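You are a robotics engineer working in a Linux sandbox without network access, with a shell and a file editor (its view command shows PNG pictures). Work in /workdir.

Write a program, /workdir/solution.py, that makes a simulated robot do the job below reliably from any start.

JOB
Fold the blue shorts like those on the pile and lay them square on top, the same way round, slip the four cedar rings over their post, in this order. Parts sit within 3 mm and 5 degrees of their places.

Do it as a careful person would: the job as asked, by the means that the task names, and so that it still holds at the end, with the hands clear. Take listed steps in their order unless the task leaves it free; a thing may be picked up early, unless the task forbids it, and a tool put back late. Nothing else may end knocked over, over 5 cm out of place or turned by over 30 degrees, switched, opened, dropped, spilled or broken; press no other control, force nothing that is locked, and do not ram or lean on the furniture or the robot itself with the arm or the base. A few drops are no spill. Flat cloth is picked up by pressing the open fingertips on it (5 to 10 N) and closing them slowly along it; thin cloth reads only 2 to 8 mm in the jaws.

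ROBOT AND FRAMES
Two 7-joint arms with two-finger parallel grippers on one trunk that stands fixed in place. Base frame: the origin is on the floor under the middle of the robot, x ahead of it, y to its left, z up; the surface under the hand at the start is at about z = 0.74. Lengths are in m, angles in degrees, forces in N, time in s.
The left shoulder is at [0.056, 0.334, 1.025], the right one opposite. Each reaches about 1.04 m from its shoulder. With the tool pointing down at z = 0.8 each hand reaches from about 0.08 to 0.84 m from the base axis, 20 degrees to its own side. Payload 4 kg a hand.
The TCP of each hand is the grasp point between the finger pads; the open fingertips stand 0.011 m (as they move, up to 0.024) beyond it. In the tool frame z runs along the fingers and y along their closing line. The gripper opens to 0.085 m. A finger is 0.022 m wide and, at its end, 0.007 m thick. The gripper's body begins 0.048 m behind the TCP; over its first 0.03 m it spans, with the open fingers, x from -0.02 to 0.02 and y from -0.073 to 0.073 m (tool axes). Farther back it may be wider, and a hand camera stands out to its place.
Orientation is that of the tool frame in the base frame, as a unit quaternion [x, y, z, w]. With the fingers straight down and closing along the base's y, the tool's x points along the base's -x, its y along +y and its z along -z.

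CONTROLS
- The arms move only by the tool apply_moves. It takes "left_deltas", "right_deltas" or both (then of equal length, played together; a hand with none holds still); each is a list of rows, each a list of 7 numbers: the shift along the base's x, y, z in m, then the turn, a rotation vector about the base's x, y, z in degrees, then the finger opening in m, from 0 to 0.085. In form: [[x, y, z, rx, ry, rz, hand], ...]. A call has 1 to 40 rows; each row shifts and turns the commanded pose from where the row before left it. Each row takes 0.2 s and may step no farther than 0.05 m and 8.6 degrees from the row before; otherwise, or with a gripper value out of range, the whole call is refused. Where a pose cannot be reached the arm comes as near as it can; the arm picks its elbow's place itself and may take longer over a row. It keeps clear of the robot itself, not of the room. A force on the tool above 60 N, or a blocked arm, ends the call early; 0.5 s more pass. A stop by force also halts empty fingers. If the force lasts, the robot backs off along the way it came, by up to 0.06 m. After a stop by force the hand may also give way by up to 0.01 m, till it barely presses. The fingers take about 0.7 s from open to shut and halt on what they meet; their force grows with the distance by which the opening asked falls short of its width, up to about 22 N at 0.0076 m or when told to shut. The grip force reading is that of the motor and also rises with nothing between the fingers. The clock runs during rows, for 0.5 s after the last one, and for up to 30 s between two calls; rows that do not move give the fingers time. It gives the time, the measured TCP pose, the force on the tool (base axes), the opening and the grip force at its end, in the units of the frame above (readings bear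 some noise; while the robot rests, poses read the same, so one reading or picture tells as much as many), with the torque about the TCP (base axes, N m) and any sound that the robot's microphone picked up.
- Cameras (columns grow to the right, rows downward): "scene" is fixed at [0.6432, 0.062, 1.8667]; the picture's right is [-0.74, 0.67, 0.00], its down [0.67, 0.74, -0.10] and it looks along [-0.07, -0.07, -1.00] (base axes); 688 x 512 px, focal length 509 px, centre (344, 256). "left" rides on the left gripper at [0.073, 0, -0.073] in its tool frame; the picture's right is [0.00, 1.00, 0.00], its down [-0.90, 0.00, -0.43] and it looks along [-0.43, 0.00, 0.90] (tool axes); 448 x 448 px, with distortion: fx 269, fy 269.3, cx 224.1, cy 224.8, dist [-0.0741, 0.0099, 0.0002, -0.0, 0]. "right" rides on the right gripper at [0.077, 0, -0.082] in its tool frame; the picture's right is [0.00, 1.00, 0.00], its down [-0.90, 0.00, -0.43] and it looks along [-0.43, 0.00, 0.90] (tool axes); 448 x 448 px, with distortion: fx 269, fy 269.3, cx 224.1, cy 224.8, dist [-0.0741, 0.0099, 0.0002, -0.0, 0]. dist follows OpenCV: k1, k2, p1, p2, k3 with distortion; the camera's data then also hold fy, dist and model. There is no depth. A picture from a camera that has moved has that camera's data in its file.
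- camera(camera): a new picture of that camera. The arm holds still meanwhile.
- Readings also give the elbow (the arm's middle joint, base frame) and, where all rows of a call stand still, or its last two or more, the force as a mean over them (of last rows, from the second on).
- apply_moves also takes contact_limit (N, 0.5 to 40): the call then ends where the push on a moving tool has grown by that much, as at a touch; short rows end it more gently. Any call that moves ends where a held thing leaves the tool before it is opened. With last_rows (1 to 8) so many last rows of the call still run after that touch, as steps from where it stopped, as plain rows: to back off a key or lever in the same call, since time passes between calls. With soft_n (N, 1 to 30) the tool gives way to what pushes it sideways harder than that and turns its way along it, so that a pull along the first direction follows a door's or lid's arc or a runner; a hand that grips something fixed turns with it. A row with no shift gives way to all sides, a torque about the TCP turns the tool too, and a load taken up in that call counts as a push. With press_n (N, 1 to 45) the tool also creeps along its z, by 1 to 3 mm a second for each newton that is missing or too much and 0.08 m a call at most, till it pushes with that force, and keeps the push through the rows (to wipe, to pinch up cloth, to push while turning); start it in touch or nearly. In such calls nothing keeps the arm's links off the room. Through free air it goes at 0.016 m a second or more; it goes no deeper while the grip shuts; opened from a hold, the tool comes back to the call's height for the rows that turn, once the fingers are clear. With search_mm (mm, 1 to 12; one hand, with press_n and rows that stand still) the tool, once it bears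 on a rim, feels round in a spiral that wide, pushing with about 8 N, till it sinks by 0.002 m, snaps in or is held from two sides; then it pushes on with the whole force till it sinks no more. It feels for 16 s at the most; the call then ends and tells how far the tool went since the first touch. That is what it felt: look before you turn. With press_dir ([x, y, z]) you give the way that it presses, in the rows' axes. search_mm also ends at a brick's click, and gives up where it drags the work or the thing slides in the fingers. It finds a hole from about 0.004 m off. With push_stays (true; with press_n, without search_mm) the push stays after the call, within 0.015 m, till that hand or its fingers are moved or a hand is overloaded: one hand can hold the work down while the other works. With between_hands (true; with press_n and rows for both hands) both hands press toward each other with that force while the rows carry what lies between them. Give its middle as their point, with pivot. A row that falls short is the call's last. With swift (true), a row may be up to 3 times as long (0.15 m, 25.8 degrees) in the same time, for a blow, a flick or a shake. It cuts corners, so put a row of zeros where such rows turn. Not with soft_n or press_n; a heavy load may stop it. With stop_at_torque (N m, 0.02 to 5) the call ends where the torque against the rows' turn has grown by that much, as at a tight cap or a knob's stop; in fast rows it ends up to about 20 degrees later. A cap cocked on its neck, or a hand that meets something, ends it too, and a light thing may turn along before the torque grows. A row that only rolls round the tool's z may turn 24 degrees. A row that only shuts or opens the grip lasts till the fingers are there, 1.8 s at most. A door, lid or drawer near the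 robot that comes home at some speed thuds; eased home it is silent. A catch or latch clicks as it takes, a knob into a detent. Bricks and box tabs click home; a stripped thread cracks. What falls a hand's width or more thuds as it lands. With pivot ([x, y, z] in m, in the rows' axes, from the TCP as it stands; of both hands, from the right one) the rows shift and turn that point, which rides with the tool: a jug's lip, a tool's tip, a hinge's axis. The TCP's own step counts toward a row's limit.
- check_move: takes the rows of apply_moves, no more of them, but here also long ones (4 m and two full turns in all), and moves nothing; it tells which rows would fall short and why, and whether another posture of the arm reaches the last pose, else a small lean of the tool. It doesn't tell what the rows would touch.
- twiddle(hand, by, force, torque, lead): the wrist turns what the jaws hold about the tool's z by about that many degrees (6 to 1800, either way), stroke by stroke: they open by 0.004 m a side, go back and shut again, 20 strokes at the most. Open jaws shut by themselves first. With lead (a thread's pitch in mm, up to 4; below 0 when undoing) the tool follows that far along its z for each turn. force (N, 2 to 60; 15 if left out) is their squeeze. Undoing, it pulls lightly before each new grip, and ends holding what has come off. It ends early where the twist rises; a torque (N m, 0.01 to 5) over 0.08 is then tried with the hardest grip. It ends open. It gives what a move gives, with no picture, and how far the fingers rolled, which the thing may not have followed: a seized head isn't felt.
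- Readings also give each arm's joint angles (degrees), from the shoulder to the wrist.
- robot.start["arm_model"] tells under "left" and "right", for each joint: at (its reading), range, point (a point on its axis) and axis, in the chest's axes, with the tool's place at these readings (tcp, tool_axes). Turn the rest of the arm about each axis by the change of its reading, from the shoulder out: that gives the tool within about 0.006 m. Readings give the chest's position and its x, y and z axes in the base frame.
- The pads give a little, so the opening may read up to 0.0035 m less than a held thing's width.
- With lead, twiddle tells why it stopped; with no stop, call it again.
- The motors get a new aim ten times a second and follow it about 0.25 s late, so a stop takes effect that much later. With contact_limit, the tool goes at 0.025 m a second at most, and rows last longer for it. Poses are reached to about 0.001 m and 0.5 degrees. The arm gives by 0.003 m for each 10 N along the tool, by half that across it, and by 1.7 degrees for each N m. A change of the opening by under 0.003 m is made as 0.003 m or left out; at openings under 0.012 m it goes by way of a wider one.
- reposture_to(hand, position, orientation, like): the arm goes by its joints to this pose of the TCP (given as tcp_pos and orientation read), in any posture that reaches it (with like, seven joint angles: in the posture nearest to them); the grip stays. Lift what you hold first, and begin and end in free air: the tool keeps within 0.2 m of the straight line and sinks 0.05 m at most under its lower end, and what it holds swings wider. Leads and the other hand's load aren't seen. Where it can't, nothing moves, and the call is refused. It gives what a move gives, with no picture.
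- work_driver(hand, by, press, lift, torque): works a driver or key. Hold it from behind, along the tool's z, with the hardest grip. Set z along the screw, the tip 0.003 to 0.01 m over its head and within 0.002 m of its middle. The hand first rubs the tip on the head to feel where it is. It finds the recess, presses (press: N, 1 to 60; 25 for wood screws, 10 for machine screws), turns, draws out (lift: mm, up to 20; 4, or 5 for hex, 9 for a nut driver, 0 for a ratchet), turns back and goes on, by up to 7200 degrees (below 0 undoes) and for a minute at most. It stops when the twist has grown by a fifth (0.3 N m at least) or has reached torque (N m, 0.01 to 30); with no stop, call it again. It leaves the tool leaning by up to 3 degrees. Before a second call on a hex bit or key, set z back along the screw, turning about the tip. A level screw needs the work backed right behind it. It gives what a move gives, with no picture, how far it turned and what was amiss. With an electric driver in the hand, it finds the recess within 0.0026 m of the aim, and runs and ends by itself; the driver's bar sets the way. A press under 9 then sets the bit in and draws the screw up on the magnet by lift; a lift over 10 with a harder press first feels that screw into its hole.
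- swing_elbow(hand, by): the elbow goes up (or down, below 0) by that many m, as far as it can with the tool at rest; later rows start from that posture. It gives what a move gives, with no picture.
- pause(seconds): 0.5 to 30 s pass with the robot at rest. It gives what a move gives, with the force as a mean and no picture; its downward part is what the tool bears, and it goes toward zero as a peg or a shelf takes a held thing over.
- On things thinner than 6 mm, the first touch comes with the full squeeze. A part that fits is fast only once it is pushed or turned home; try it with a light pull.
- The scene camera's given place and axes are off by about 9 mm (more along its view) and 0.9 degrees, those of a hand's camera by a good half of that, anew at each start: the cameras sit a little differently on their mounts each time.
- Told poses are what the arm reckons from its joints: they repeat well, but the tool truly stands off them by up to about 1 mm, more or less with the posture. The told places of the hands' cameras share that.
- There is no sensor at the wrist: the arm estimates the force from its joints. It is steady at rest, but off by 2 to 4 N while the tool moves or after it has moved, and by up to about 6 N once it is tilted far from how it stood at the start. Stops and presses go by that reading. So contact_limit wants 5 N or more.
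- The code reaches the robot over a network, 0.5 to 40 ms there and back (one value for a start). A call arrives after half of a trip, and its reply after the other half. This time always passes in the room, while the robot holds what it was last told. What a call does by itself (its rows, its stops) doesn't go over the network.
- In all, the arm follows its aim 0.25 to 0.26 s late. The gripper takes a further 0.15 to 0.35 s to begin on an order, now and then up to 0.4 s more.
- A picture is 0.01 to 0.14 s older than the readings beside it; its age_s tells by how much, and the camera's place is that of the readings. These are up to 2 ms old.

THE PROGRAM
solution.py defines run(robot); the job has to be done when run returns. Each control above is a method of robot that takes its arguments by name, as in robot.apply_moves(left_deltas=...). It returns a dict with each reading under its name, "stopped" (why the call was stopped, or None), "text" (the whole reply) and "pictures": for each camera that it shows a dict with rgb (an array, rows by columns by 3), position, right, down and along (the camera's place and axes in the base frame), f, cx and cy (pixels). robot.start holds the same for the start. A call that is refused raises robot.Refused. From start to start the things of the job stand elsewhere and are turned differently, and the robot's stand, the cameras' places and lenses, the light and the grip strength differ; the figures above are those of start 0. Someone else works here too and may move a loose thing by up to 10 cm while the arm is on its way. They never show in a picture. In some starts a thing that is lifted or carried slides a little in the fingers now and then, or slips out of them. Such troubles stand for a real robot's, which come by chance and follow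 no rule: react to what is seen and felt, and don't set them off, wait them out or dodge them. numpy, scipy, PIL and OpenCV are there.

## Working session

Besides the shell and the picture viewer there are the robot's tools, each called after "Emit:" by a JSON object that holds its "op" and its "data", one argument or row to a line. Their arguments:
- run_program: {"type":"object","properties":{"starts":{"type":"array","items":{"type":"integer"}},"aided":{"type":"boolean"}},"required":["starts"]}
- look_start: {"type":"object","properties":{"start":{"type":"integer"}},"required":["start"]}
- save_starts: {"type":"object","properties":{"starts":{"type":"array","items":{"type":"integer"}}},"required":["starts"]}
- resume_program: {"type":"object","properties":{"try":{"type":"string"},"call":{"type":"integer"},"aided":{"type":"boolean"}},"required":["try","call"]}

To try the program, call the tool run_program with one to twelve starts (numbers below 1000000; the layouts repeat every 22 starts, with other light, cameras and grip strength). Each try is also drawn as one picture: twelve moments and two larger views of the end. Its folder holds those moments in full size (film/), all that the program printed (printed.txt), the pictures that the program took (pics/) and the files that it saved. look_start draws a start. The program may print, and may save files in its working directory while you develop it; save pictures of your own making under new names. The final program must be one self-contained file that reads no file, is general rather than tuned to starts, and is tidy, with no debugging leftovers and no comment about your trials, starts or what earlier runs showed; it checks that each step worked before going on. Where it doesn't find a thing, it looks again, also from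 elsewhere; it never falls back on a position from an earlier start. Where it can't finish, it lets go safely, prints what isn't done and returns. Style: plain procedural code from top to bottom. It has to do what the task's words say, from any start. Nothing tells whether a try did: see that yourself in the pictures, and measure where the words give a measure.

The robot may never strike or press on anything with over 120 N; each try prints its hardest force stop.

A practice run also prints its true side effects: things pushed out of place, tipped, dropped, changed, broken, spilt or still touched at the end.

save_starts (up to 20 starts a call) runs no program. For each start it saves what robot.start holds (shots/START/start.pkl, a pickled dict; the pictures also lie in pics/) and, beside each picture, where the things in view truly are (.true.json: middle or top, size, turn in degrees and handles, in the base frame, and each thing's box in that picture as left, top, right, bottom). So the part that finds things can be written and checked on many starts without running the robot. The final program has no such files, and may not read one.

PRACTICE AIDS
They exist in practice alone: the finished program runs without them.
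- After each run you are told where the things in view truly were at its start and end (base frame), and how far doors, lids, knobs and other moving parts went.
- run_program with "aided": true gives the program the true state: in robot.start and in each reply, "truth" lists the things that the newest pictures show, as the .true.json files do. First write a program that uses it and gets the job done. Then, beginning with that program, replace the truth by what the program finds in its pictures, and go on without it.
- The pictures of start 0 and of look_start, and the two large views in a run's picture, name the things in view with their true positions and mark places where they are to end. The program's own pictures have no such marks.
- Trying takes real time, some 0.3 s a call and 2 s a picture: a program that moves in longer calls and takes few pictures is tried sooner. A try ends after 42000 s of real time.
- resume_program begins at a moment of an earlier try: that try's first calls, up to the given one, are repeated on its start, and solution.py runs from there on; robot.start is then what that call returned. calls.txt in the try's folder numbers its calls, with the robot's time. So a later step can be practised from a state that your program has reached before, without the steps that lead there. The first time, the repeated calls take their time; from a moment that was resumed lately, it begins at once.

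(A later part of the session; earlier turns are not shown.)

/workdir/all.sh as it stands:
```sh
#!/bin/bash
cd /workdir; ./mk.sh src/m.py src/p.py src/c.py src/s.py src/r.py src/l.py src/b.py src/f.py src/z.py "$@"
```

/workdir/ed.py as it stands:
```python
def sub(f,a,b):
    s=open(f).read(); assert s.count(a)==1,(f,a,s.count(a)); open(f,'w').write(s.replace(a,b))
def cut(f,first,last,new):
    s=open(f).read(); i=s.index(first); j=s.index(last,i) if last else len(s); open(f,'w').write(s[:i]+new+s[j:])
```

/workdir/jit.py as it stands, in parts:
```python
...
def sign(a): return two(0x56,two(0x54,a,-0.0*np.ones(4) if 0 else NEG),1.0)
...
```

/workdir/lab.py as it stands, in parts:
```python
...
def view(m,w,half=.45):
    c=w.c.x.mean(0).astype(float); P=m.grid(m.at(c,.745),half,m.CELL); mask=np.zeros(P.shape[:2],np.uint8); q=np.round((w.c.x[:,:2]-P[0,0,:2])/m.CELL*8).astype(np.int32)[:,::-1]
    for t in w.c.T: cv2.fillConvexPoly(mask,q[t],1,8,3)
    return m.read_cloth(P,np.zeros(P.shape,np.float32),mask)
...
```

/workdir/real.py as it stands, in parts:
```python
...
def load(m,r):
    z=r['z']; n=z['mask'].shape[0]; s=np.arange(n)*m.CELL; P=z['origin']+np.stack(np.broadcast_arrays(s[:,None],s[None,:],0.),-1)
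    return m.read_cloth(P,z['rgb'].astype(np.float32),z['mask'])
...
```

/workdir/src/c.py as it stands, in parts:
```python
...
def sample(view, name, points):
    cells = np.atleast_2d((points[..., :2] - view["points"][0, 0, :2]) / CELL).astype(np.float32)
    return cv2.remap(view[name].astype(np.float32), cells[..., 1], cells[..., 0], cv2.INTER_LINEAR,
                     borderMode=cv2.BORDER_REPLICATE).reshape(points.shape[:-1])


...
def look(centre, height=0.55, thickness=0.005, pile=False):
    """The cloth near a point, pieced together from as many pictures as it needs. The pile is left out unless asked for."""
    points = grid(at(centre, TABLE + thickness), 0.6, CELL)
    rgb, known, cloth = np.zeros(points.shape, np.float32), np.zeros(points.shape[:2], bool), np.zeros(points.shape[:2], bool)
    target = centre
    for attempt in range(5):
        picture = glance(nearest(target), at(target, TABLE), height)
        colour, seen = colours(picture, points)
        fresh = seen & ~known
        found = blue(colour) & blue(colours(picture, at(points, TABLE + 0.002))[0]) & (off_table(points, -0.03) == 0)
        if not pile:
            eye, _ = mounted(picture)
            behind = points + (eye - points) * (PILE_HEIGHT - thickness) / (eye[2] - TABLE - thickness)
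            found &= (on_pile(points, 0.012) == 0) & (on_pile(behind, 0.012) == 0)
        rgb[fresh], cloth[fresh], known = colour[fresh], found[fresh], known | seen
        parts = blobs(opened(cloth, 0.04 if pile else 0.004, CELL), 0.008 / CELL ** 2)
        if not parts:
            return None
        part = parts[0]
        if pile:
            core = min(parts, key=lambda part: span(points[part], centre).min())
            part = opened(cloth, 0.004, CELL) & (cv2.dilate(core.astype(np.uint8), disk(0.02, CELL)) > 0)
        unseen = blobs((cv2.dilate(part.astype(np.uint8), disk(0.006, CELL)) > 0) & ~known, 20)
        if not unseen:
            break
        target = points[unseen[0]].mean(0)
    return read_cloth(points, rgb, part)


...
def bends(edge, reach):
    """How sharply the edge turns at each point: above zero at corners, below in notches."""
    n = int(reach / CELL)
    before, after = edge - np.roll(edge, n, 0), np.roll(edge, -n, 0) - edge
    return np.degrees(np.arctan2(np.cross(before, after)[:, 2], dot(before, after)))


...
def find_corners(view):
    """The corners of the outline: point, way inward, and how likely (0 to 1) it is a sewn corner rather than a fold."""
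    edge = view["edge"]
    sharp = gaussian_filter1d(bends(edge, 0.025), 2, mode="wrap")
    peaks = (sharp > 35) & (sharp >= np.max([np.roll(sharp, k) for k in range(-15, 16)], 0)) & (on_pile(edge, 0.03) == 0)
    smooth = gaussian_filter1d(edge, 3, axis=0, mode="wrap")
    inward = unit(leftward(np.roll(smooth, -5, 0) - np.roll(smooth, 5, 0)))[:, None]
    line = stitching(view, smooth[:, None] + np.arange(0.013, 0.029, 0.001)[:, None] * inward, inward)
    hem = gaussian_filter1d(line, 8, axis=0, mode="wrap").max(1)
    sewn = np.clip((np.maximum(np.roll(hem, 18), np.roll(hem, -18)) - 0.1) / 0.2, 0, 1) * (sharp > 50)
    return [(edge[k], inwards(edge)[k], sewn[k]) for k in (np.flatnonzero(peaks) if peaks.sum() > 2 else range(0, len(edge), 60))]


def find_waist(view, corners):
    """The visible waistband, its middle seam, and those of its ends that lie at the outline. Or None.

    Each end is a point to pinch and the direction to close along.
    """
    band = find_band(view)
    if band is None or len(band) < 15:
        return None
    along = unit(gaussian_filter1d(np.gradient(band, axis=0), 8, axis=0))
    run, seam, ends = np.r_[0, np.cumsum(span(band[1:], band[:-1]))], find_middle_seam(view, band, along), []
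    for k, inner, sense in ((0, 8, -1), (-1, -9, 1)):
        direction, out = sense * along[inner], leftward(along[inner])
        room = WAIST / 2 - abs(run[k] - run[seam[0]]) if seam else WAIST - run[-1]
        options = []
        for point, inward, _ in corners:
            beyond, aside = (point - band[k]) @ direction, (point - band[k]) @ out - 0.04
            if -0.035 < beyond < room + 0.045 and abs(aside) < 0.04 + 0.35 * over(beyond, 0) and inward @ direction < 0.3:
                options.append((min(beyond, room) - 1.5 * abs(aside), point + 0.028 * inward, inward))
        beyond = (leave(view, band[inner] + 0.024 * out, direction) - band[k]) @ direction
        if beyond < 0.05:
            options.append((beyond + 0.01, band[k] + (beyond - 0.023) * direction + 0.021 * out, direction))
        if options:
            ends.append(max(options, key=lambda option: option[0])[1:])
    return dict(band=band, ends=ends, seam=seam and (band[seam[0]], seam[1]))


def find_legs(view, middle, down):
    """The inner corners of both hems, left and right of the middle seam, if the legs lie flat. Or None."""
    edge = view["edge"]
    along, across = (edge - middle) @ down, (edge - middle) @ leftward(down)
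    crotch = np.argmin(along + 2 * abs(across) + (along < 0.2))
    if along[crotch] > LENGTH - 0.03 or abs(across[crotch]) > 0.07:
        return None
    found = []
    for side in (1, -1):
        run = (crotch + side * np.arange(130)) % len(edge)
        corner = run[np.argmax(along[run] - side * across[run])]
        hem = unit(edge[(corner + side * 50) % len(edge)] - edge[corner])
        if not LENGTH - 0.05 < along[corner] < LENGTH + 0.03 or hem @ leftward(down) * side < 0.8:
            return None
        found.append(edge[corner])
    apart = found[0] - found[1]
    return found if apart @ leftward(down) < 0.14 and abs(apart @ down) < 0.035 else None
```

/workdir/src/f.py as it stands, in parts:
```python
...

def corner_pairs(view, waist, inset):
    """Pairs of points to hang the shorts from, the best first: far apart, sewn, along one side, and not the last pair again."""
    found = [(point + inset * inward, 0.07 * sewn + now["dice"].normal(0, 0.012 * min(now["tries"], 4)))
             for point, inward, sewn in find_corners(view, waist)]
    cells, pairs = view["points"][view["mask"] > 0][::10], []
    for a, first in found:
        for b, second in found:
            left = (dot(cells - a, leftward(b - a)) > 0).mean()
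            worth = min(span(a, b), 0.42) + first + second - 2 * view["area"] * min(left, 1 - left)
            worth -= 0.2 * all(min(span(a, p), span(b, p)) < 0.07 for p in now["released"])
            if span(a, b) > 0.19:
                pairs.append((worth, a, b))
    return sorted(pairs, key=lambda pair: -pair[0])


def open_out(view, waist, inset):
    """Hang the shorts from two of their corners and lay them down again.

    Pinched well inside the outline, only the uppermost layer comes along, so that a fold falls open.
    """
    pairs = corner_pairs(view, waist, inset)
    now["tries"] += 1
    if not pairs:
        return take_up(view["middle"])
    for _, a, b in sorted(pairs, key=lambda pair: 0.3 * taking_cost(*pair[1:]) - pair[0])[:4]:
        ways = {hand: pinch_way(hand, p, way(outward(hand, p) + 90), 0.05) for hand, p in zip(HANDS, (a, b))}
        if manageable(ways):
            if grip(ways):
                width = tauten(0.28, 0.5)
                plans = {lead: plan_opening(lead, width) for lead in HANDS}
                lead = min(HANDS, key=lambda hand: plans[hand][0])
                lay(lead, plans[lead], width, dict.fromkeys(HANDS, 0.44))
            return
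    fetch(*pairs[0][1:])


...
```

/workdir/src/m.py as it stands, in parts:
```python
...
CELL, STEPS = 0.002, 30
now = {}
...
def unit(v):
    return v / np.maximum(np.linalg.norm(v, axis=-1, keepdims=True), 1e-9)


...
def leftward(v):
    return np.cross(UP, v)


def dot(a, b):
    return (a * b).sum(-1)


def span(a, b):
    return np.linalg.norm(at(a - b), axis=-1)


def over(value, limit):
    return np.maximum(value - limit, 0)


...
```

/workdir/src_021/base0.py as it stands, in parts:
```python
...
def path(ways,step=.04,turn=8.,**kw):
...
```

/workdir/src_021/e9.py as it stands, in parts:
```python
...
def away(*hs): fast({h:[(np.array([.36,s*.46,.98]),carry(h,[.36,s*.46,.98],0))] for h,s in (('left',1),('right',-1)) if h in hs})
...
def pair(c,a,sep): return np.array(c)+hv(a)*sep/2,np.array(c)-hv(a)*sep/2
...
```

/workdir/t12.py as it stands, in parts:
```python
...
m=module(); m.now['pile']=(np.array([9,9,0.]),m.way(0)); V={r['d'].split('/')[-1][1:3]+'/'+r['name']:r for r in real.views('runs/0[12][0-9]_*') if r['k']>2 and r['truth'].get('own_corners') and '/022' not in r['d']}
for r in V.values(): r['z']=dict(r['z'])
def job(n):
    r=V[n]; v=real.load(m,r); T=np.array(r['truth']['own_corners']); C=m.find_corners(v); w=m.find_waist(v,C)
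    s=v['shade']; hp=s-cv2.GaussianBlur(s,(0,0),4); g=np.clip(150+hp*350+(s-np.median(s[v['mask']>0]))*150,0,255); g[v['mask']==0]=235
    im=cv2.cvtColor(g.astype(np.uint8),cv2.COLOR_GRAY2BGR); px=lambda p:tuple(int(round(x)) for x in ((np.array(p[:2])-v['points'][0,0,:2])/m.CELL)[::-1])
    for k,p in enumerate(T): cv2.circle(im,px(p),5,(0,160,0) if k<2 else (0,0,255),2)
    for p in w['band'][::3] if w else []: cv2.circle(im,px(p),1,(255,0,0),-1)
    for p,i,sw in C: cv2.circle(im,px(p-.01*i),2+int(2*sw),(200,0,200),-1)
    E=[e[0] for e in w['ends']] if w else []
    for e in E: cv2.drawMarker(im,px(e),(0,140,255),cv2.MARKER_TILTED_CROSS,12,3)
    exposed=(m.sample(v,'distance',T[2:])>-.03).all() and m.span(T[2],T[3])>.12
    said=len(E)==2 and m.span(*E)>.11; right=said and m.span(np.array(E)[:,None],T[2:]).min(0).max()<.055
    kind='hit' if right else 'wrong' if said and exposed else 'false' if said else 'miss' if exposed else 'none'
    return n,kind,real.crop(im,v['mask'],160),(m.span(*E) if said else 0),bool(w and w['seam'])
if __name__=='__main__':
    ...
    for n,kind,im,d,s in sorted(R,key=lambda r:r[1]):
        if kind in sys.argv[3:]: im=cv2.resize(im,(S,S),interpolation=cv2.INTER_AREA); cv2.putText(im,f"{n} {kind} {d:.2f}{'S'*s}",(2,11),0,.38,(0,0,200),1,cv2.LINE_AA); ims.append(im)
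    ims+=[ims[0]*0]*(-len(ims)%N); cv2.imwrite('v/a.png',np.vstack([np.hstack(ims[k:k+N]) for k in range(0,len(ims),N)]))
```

View /workdir/v/a.png

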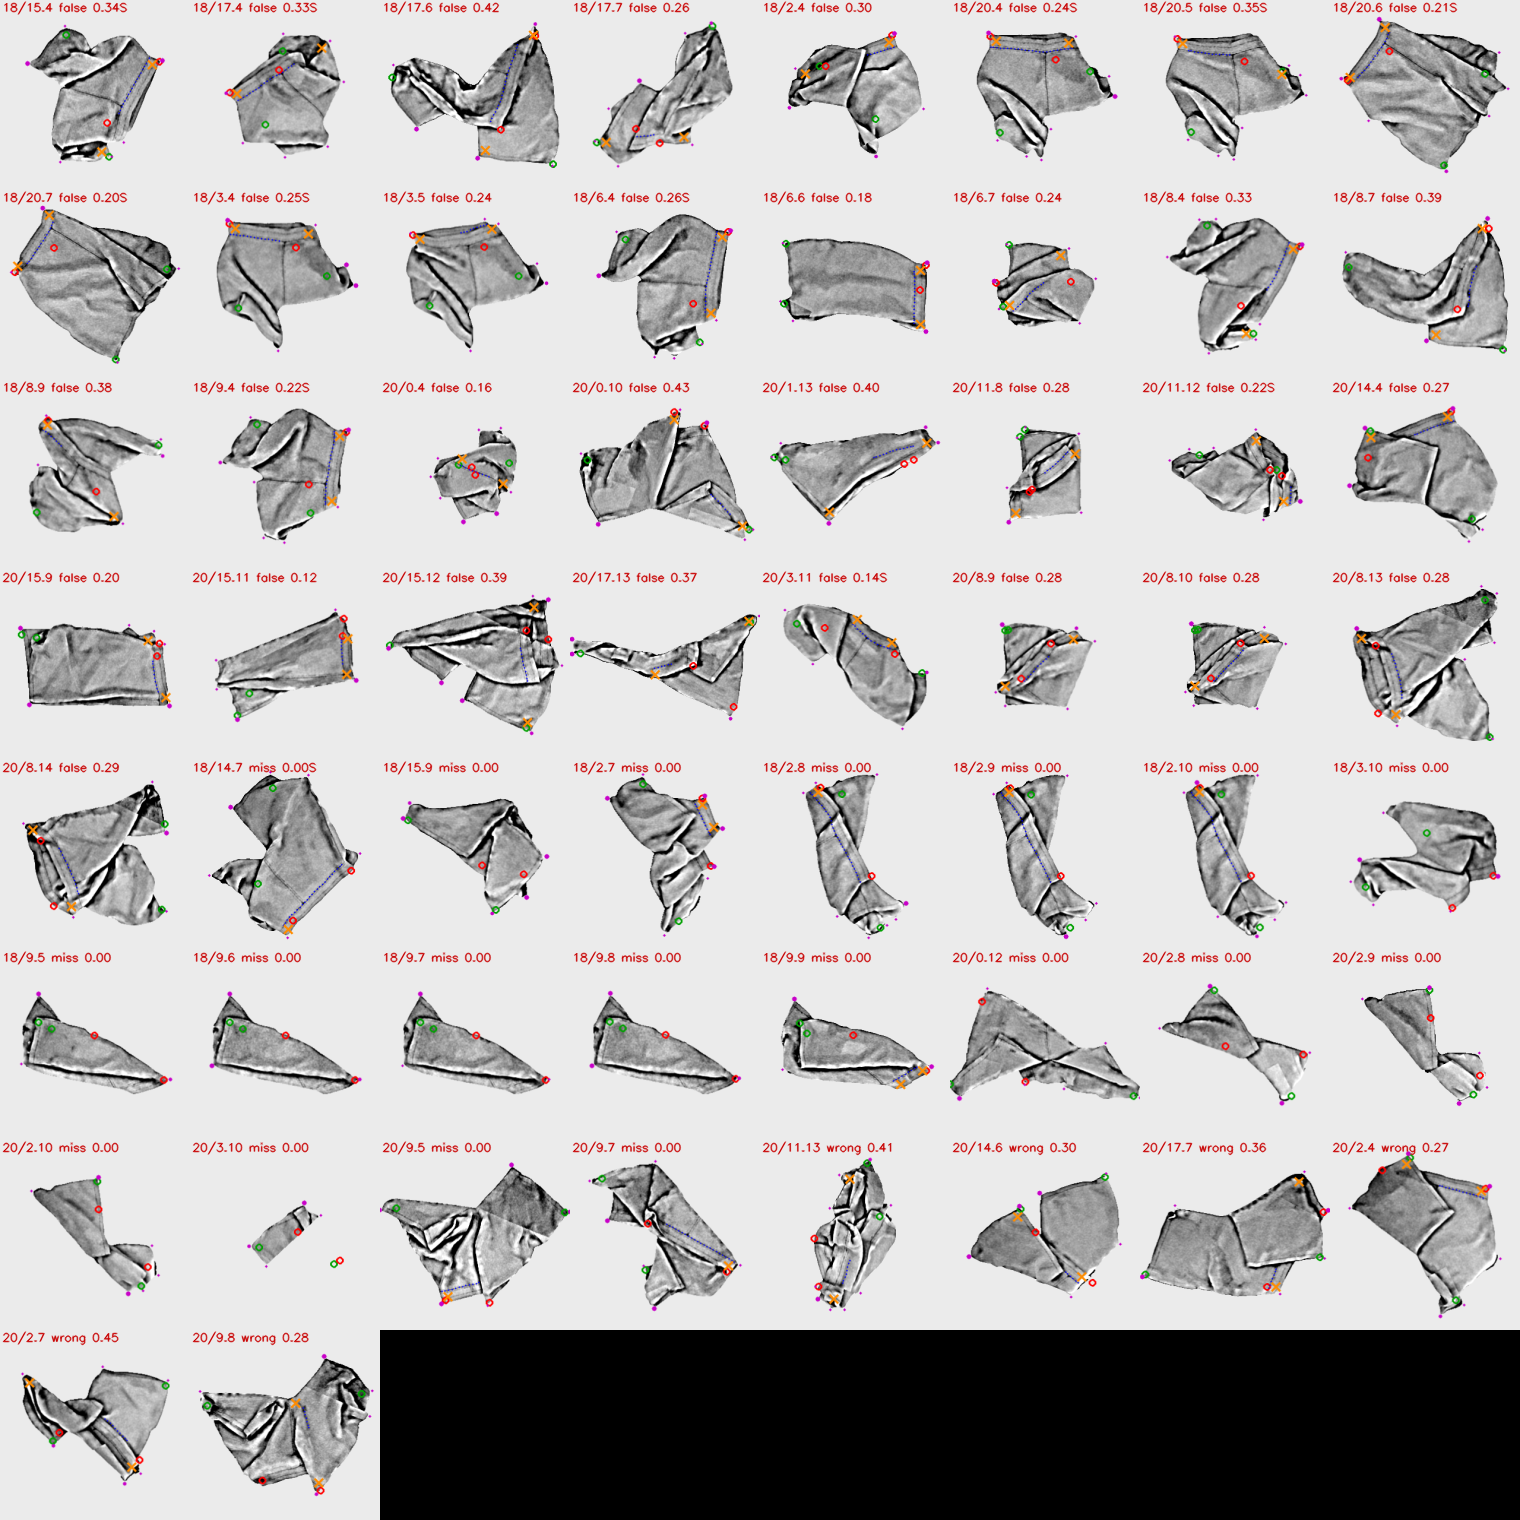

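```bash
cd /workdir && cat > /tmp/e7.py <<'EOF'
import sys; sys.path.insert(0,'/workdir')
from ed import *
C,F='src/c.py','src/f.py'
sub(C,'''those of its ends that lie at the outline. Or None.

    Each end is a point to pinch and the direction to close along.''','''those of its ends that lie at the outline. Or None.

    Each end is a point to pinch and the direction to close along. The band is whole if neither end is folded away.''')
sub(C,"if band is None or len(band) < 15:","if band is None or len(band) < 22:")
sub(C,"if -0.035 < beyond < room + 0.045 and","if -0.035 < beyond < min(room + 0.045, 0.15 if seam else 0.08) and")
sub(C,'''    return dict(band=band, ends=ends, seam=seam and (band[seam[0]], seam[1]))''','''    middle = band[seam[0]] if seam else np.mean([point for point, _ in ends] or band, 0)
    whole = len(ends) == 2 and all(0.13 < span(point, middle) < 0.2 for point, _ in ends)
    return dict(band=band, ends=ends, whole=whole, seam=seam and (middle, seam[1]))''')
sub(F,'''def corner_pairs(view, waist, inset):
    """Pairs of points to hang the shorts from, the best first: far apart, sewn, along one side, and not the last pair again."""
    found = [(point + inset * inward, 0.07 * sewn + now["dice"].normal(0, 0.012 * min(now["tries"], 4)))
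             for point, inward, sewn in find_corners(view, waist)]
    cells, pairs = view["points"][view["mask"] > 0][::10], []''','''def corner_pairs(view, corners, waist, inset):
    """Pairs of points to hang the shorts from so that the waist drops free, the best first.

    Good ones are sewn corners of the legs, far apart and along one side of the cloth, and not the last pair again.
    """
    found, pairs, cells = [], [], view["points"][view["mask"] > 0][::10]
    for point, inward, sewn in corners:
        worth = -0.08 if waist and span(waist["band"], point).min() < 0.085 else 0.07 * sewn
        found.append((point + inset * inward, worth + now["dice"].normal(0, 0.012 * min(now["tries"], 4))))''')
sub(F,"worth = min(span(a, b), 0.42) + first + second","worth = 0.7 * min(span(a, b), 0.42) + first + second")
sub('t12.py',"said=len(E)==2 and m.span(*E)>.11;","said=bool(w and w['whole']);")
sub('t12.py',"    E=[e[0] for e in w['ends']] if w else []","    m.now.update(tries=0,released=[m.UP],dice=np.random.default_rng(0)); E=[e[0] for e in w['ends']] if w and w['whole'] else ([q[1:] for q in m.corner_pairs(v,C,w,.024)]+[[]])[0]")
sub('t12.py',"C=m.find_corners(v); w=m.find_waist(v,C)","C=m.find_corners(v); f='/workdir/cache/band_'+n.replace('/','_')+'.pkl'\n    if not os.path.exists(f): pickle.dump(FB(v),open(f,'wb'))\n    m.find_band=lambda v:pickle.load(open(f,'rb')); w=m.find_waist(v,C)")
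sub('t12.py',"def job(n):","import os; FB=m.find_band\ndef job(n):")
sub('t12.py',"        if kind in sys.argv[3:]:","        if kind in sys.argv[3:] or kind+n[:2] in sys.argv[3:]:")
EOF
python3 /tmp/e7.py && ./all.sh; export OMP_NUM_THREADS=1; time python3 t12.py 160 10 wrong false miss20 none20
```

```text
Counter({'none': 112, 'miss': 37, 'hit': 26, 'false': 2})
real	1m37.996s
user	3m2.664s
sys	0m1.787s
```

View /workdir/v/a.png

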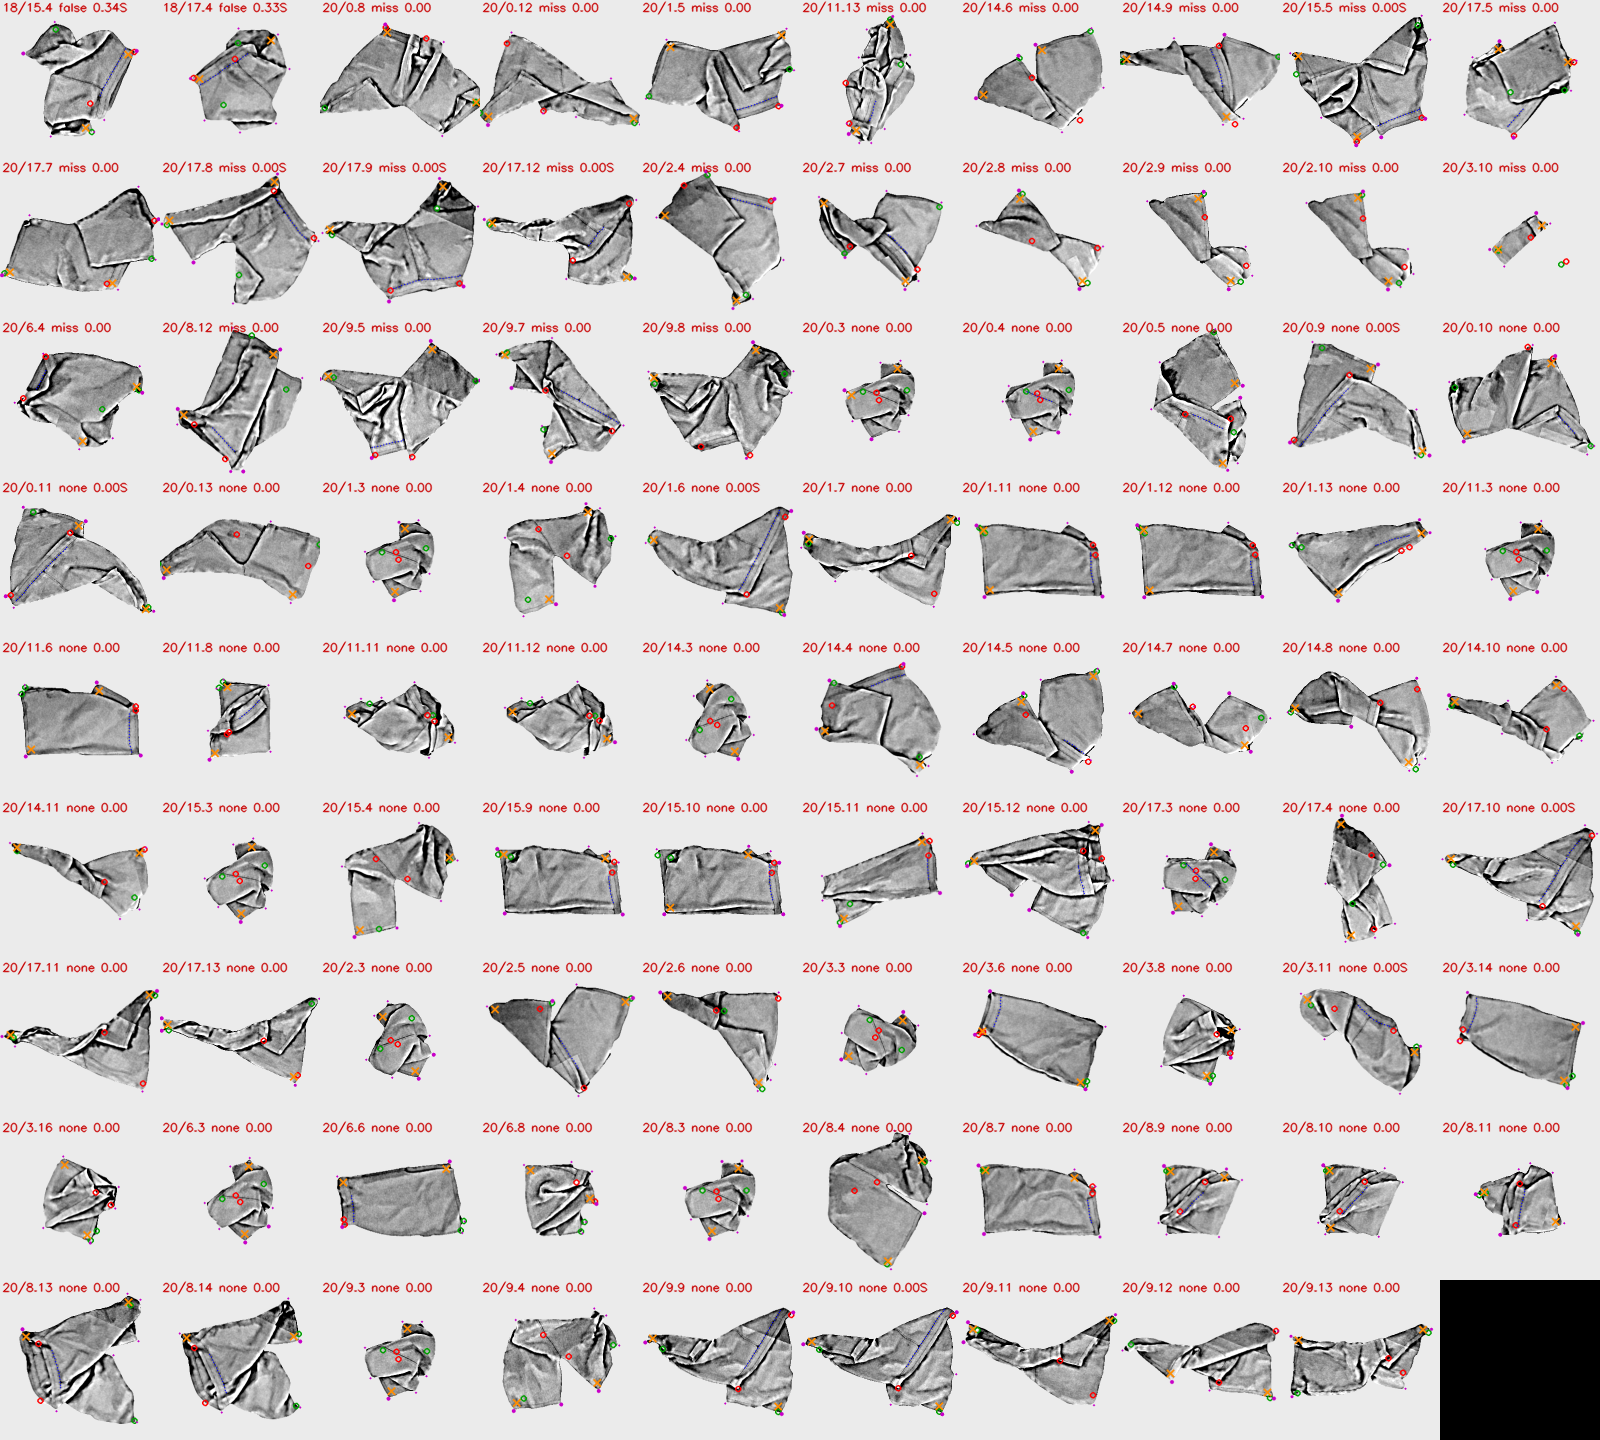

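```bash
cd /workdir && cat > /tmp/e8.py <<'EOF'
import sys; sys.path.insert(0,'/workdir')
from ed import *
C,F='src/c.py','src/f.py'
sub(C,'''        rgb[fresh], cloth[fresh], known''','''        overlap = seen & found & cloth
        colour *= np.median(rgb[overlap] / (colour[overlap] + 1), axis=0) if overlap.sum() > 200 else 1
        rgb[fresh], cloth[fresh], known''')
sub(C,'''point, way inward, and how likely (0 to 1) it is a sewn corner rather than a fold."""''','''point, way inward, and how likely (up to 1) it is a flat, sewn corner, not a fold or a twist."""''')
sub(C,'''* (sharp > 50)
''','''* (sharp > 50)
    sewn -= np.clip((bends(edge, 0.08) - 128) / 15, 0, 1.5)
''')
sub(C,'''def find_legs(''','''def roughness(view, a, b):
    """How much the cloth is creased or missing along a straight line."""
    line = np.linspace(a, b, int(span(a, b) / CELL))[8:-8]
    shade, outside = gaussian_filter1d(sample(view, "shade", line), 1.5), sample(view, "distance", line) > -0.004
    return np.minimum(over(abs(np.diff(shade)), 0.012), 0.04)[~outside[1:]].sum() + 0.012 * outside.sum()


def find_legs(''')
sub(C,"whole = len(ends) == 2 and all(0.13 < span(point, middle) < 0.2 for point, _ in ends)","whole = len(ends) == 2 and all(0.12 < span(point, middle) < 0.2 for point, _ in ends) and span(ends[0][0], ends[1][0]) > 0.27")
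cut(F,'def corner_pairs(','def open_out(','''def corner_pairs(view, corners, waist, inset):
    """Pairs of points to hang the shorts from, the best first.

    Good ones are sewn corners at both ends of a long, smooth edge, and not the last pair again.
    """
    found, pairs, cells = [], [], view["points"][view["mask"] > 0][::10]
    for point, inward, sewn in corners:
        if waist and span(waist["band"], point).min() < 0.085:
            sewn = 1 if not waist["seam"] or span(point, waist["seam"][0]) > 0.16 else -0.5
        found.append((point + inset * inward, 0.05 * sewn + now["dice"].normal(0, 0.01 * min(now["tries"], 4))))
    for k, (a, first) in enumerate(found):
        for b, second in found[:k]:
            if span(a, b) > 0.19:
                left = (dot(cells - a, leftward(b - a)) > 0).mean()
                inner = 0.01 * np.sign(left - 0.5) * leftward(unit(b - a))
                worth = 0.42 - abs(span(a, b) - 0.42) + first + second - 2 * view["area"] * min(left, 1 - left)
                worth -= min(0.2 * roughness(view, a + inner, b + inner), 0.1)
                worth -= 0.2 * all(min(span(a, p), span(b, p)) < 0.07 for p in now["released"])
                pairs += [(worth, a, b), (worth, b, a)]
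    return sorted(pairs, key=lambda pair: -pair[0])


''')
sub('t12.py',"    return n,kind,","""    lab=lambda p:'OoWwx'[np.argmin(np.r_[m.span(T,p),.06])]; two=''.join(sorted(lab(p) for p in E))
    if kind in('none','miss'): kind={'OW':'side','ow':'side','Ow':'diag','Wo':'diag','Ww':'ww','Oo':'oo'}.get(two,'other')
    if v['area']<.065 and r['k']==3: kind='heap'
    return n,kind,""")
EOF
python3 /tmp/e8.py && ./all.sh; export OMP_NUM_THREADS=1; time python3 t12.py 160 10 diag oo other20 heap20 ww
```

```text
Counter({'other': 87, 'hit': 27, 'diag': 26, 'heap': 20, 'side': 9, 'oo': 6, 'false': 2})
real	0m9.066s
user	0m14.727s
sys	0m0.531s
```

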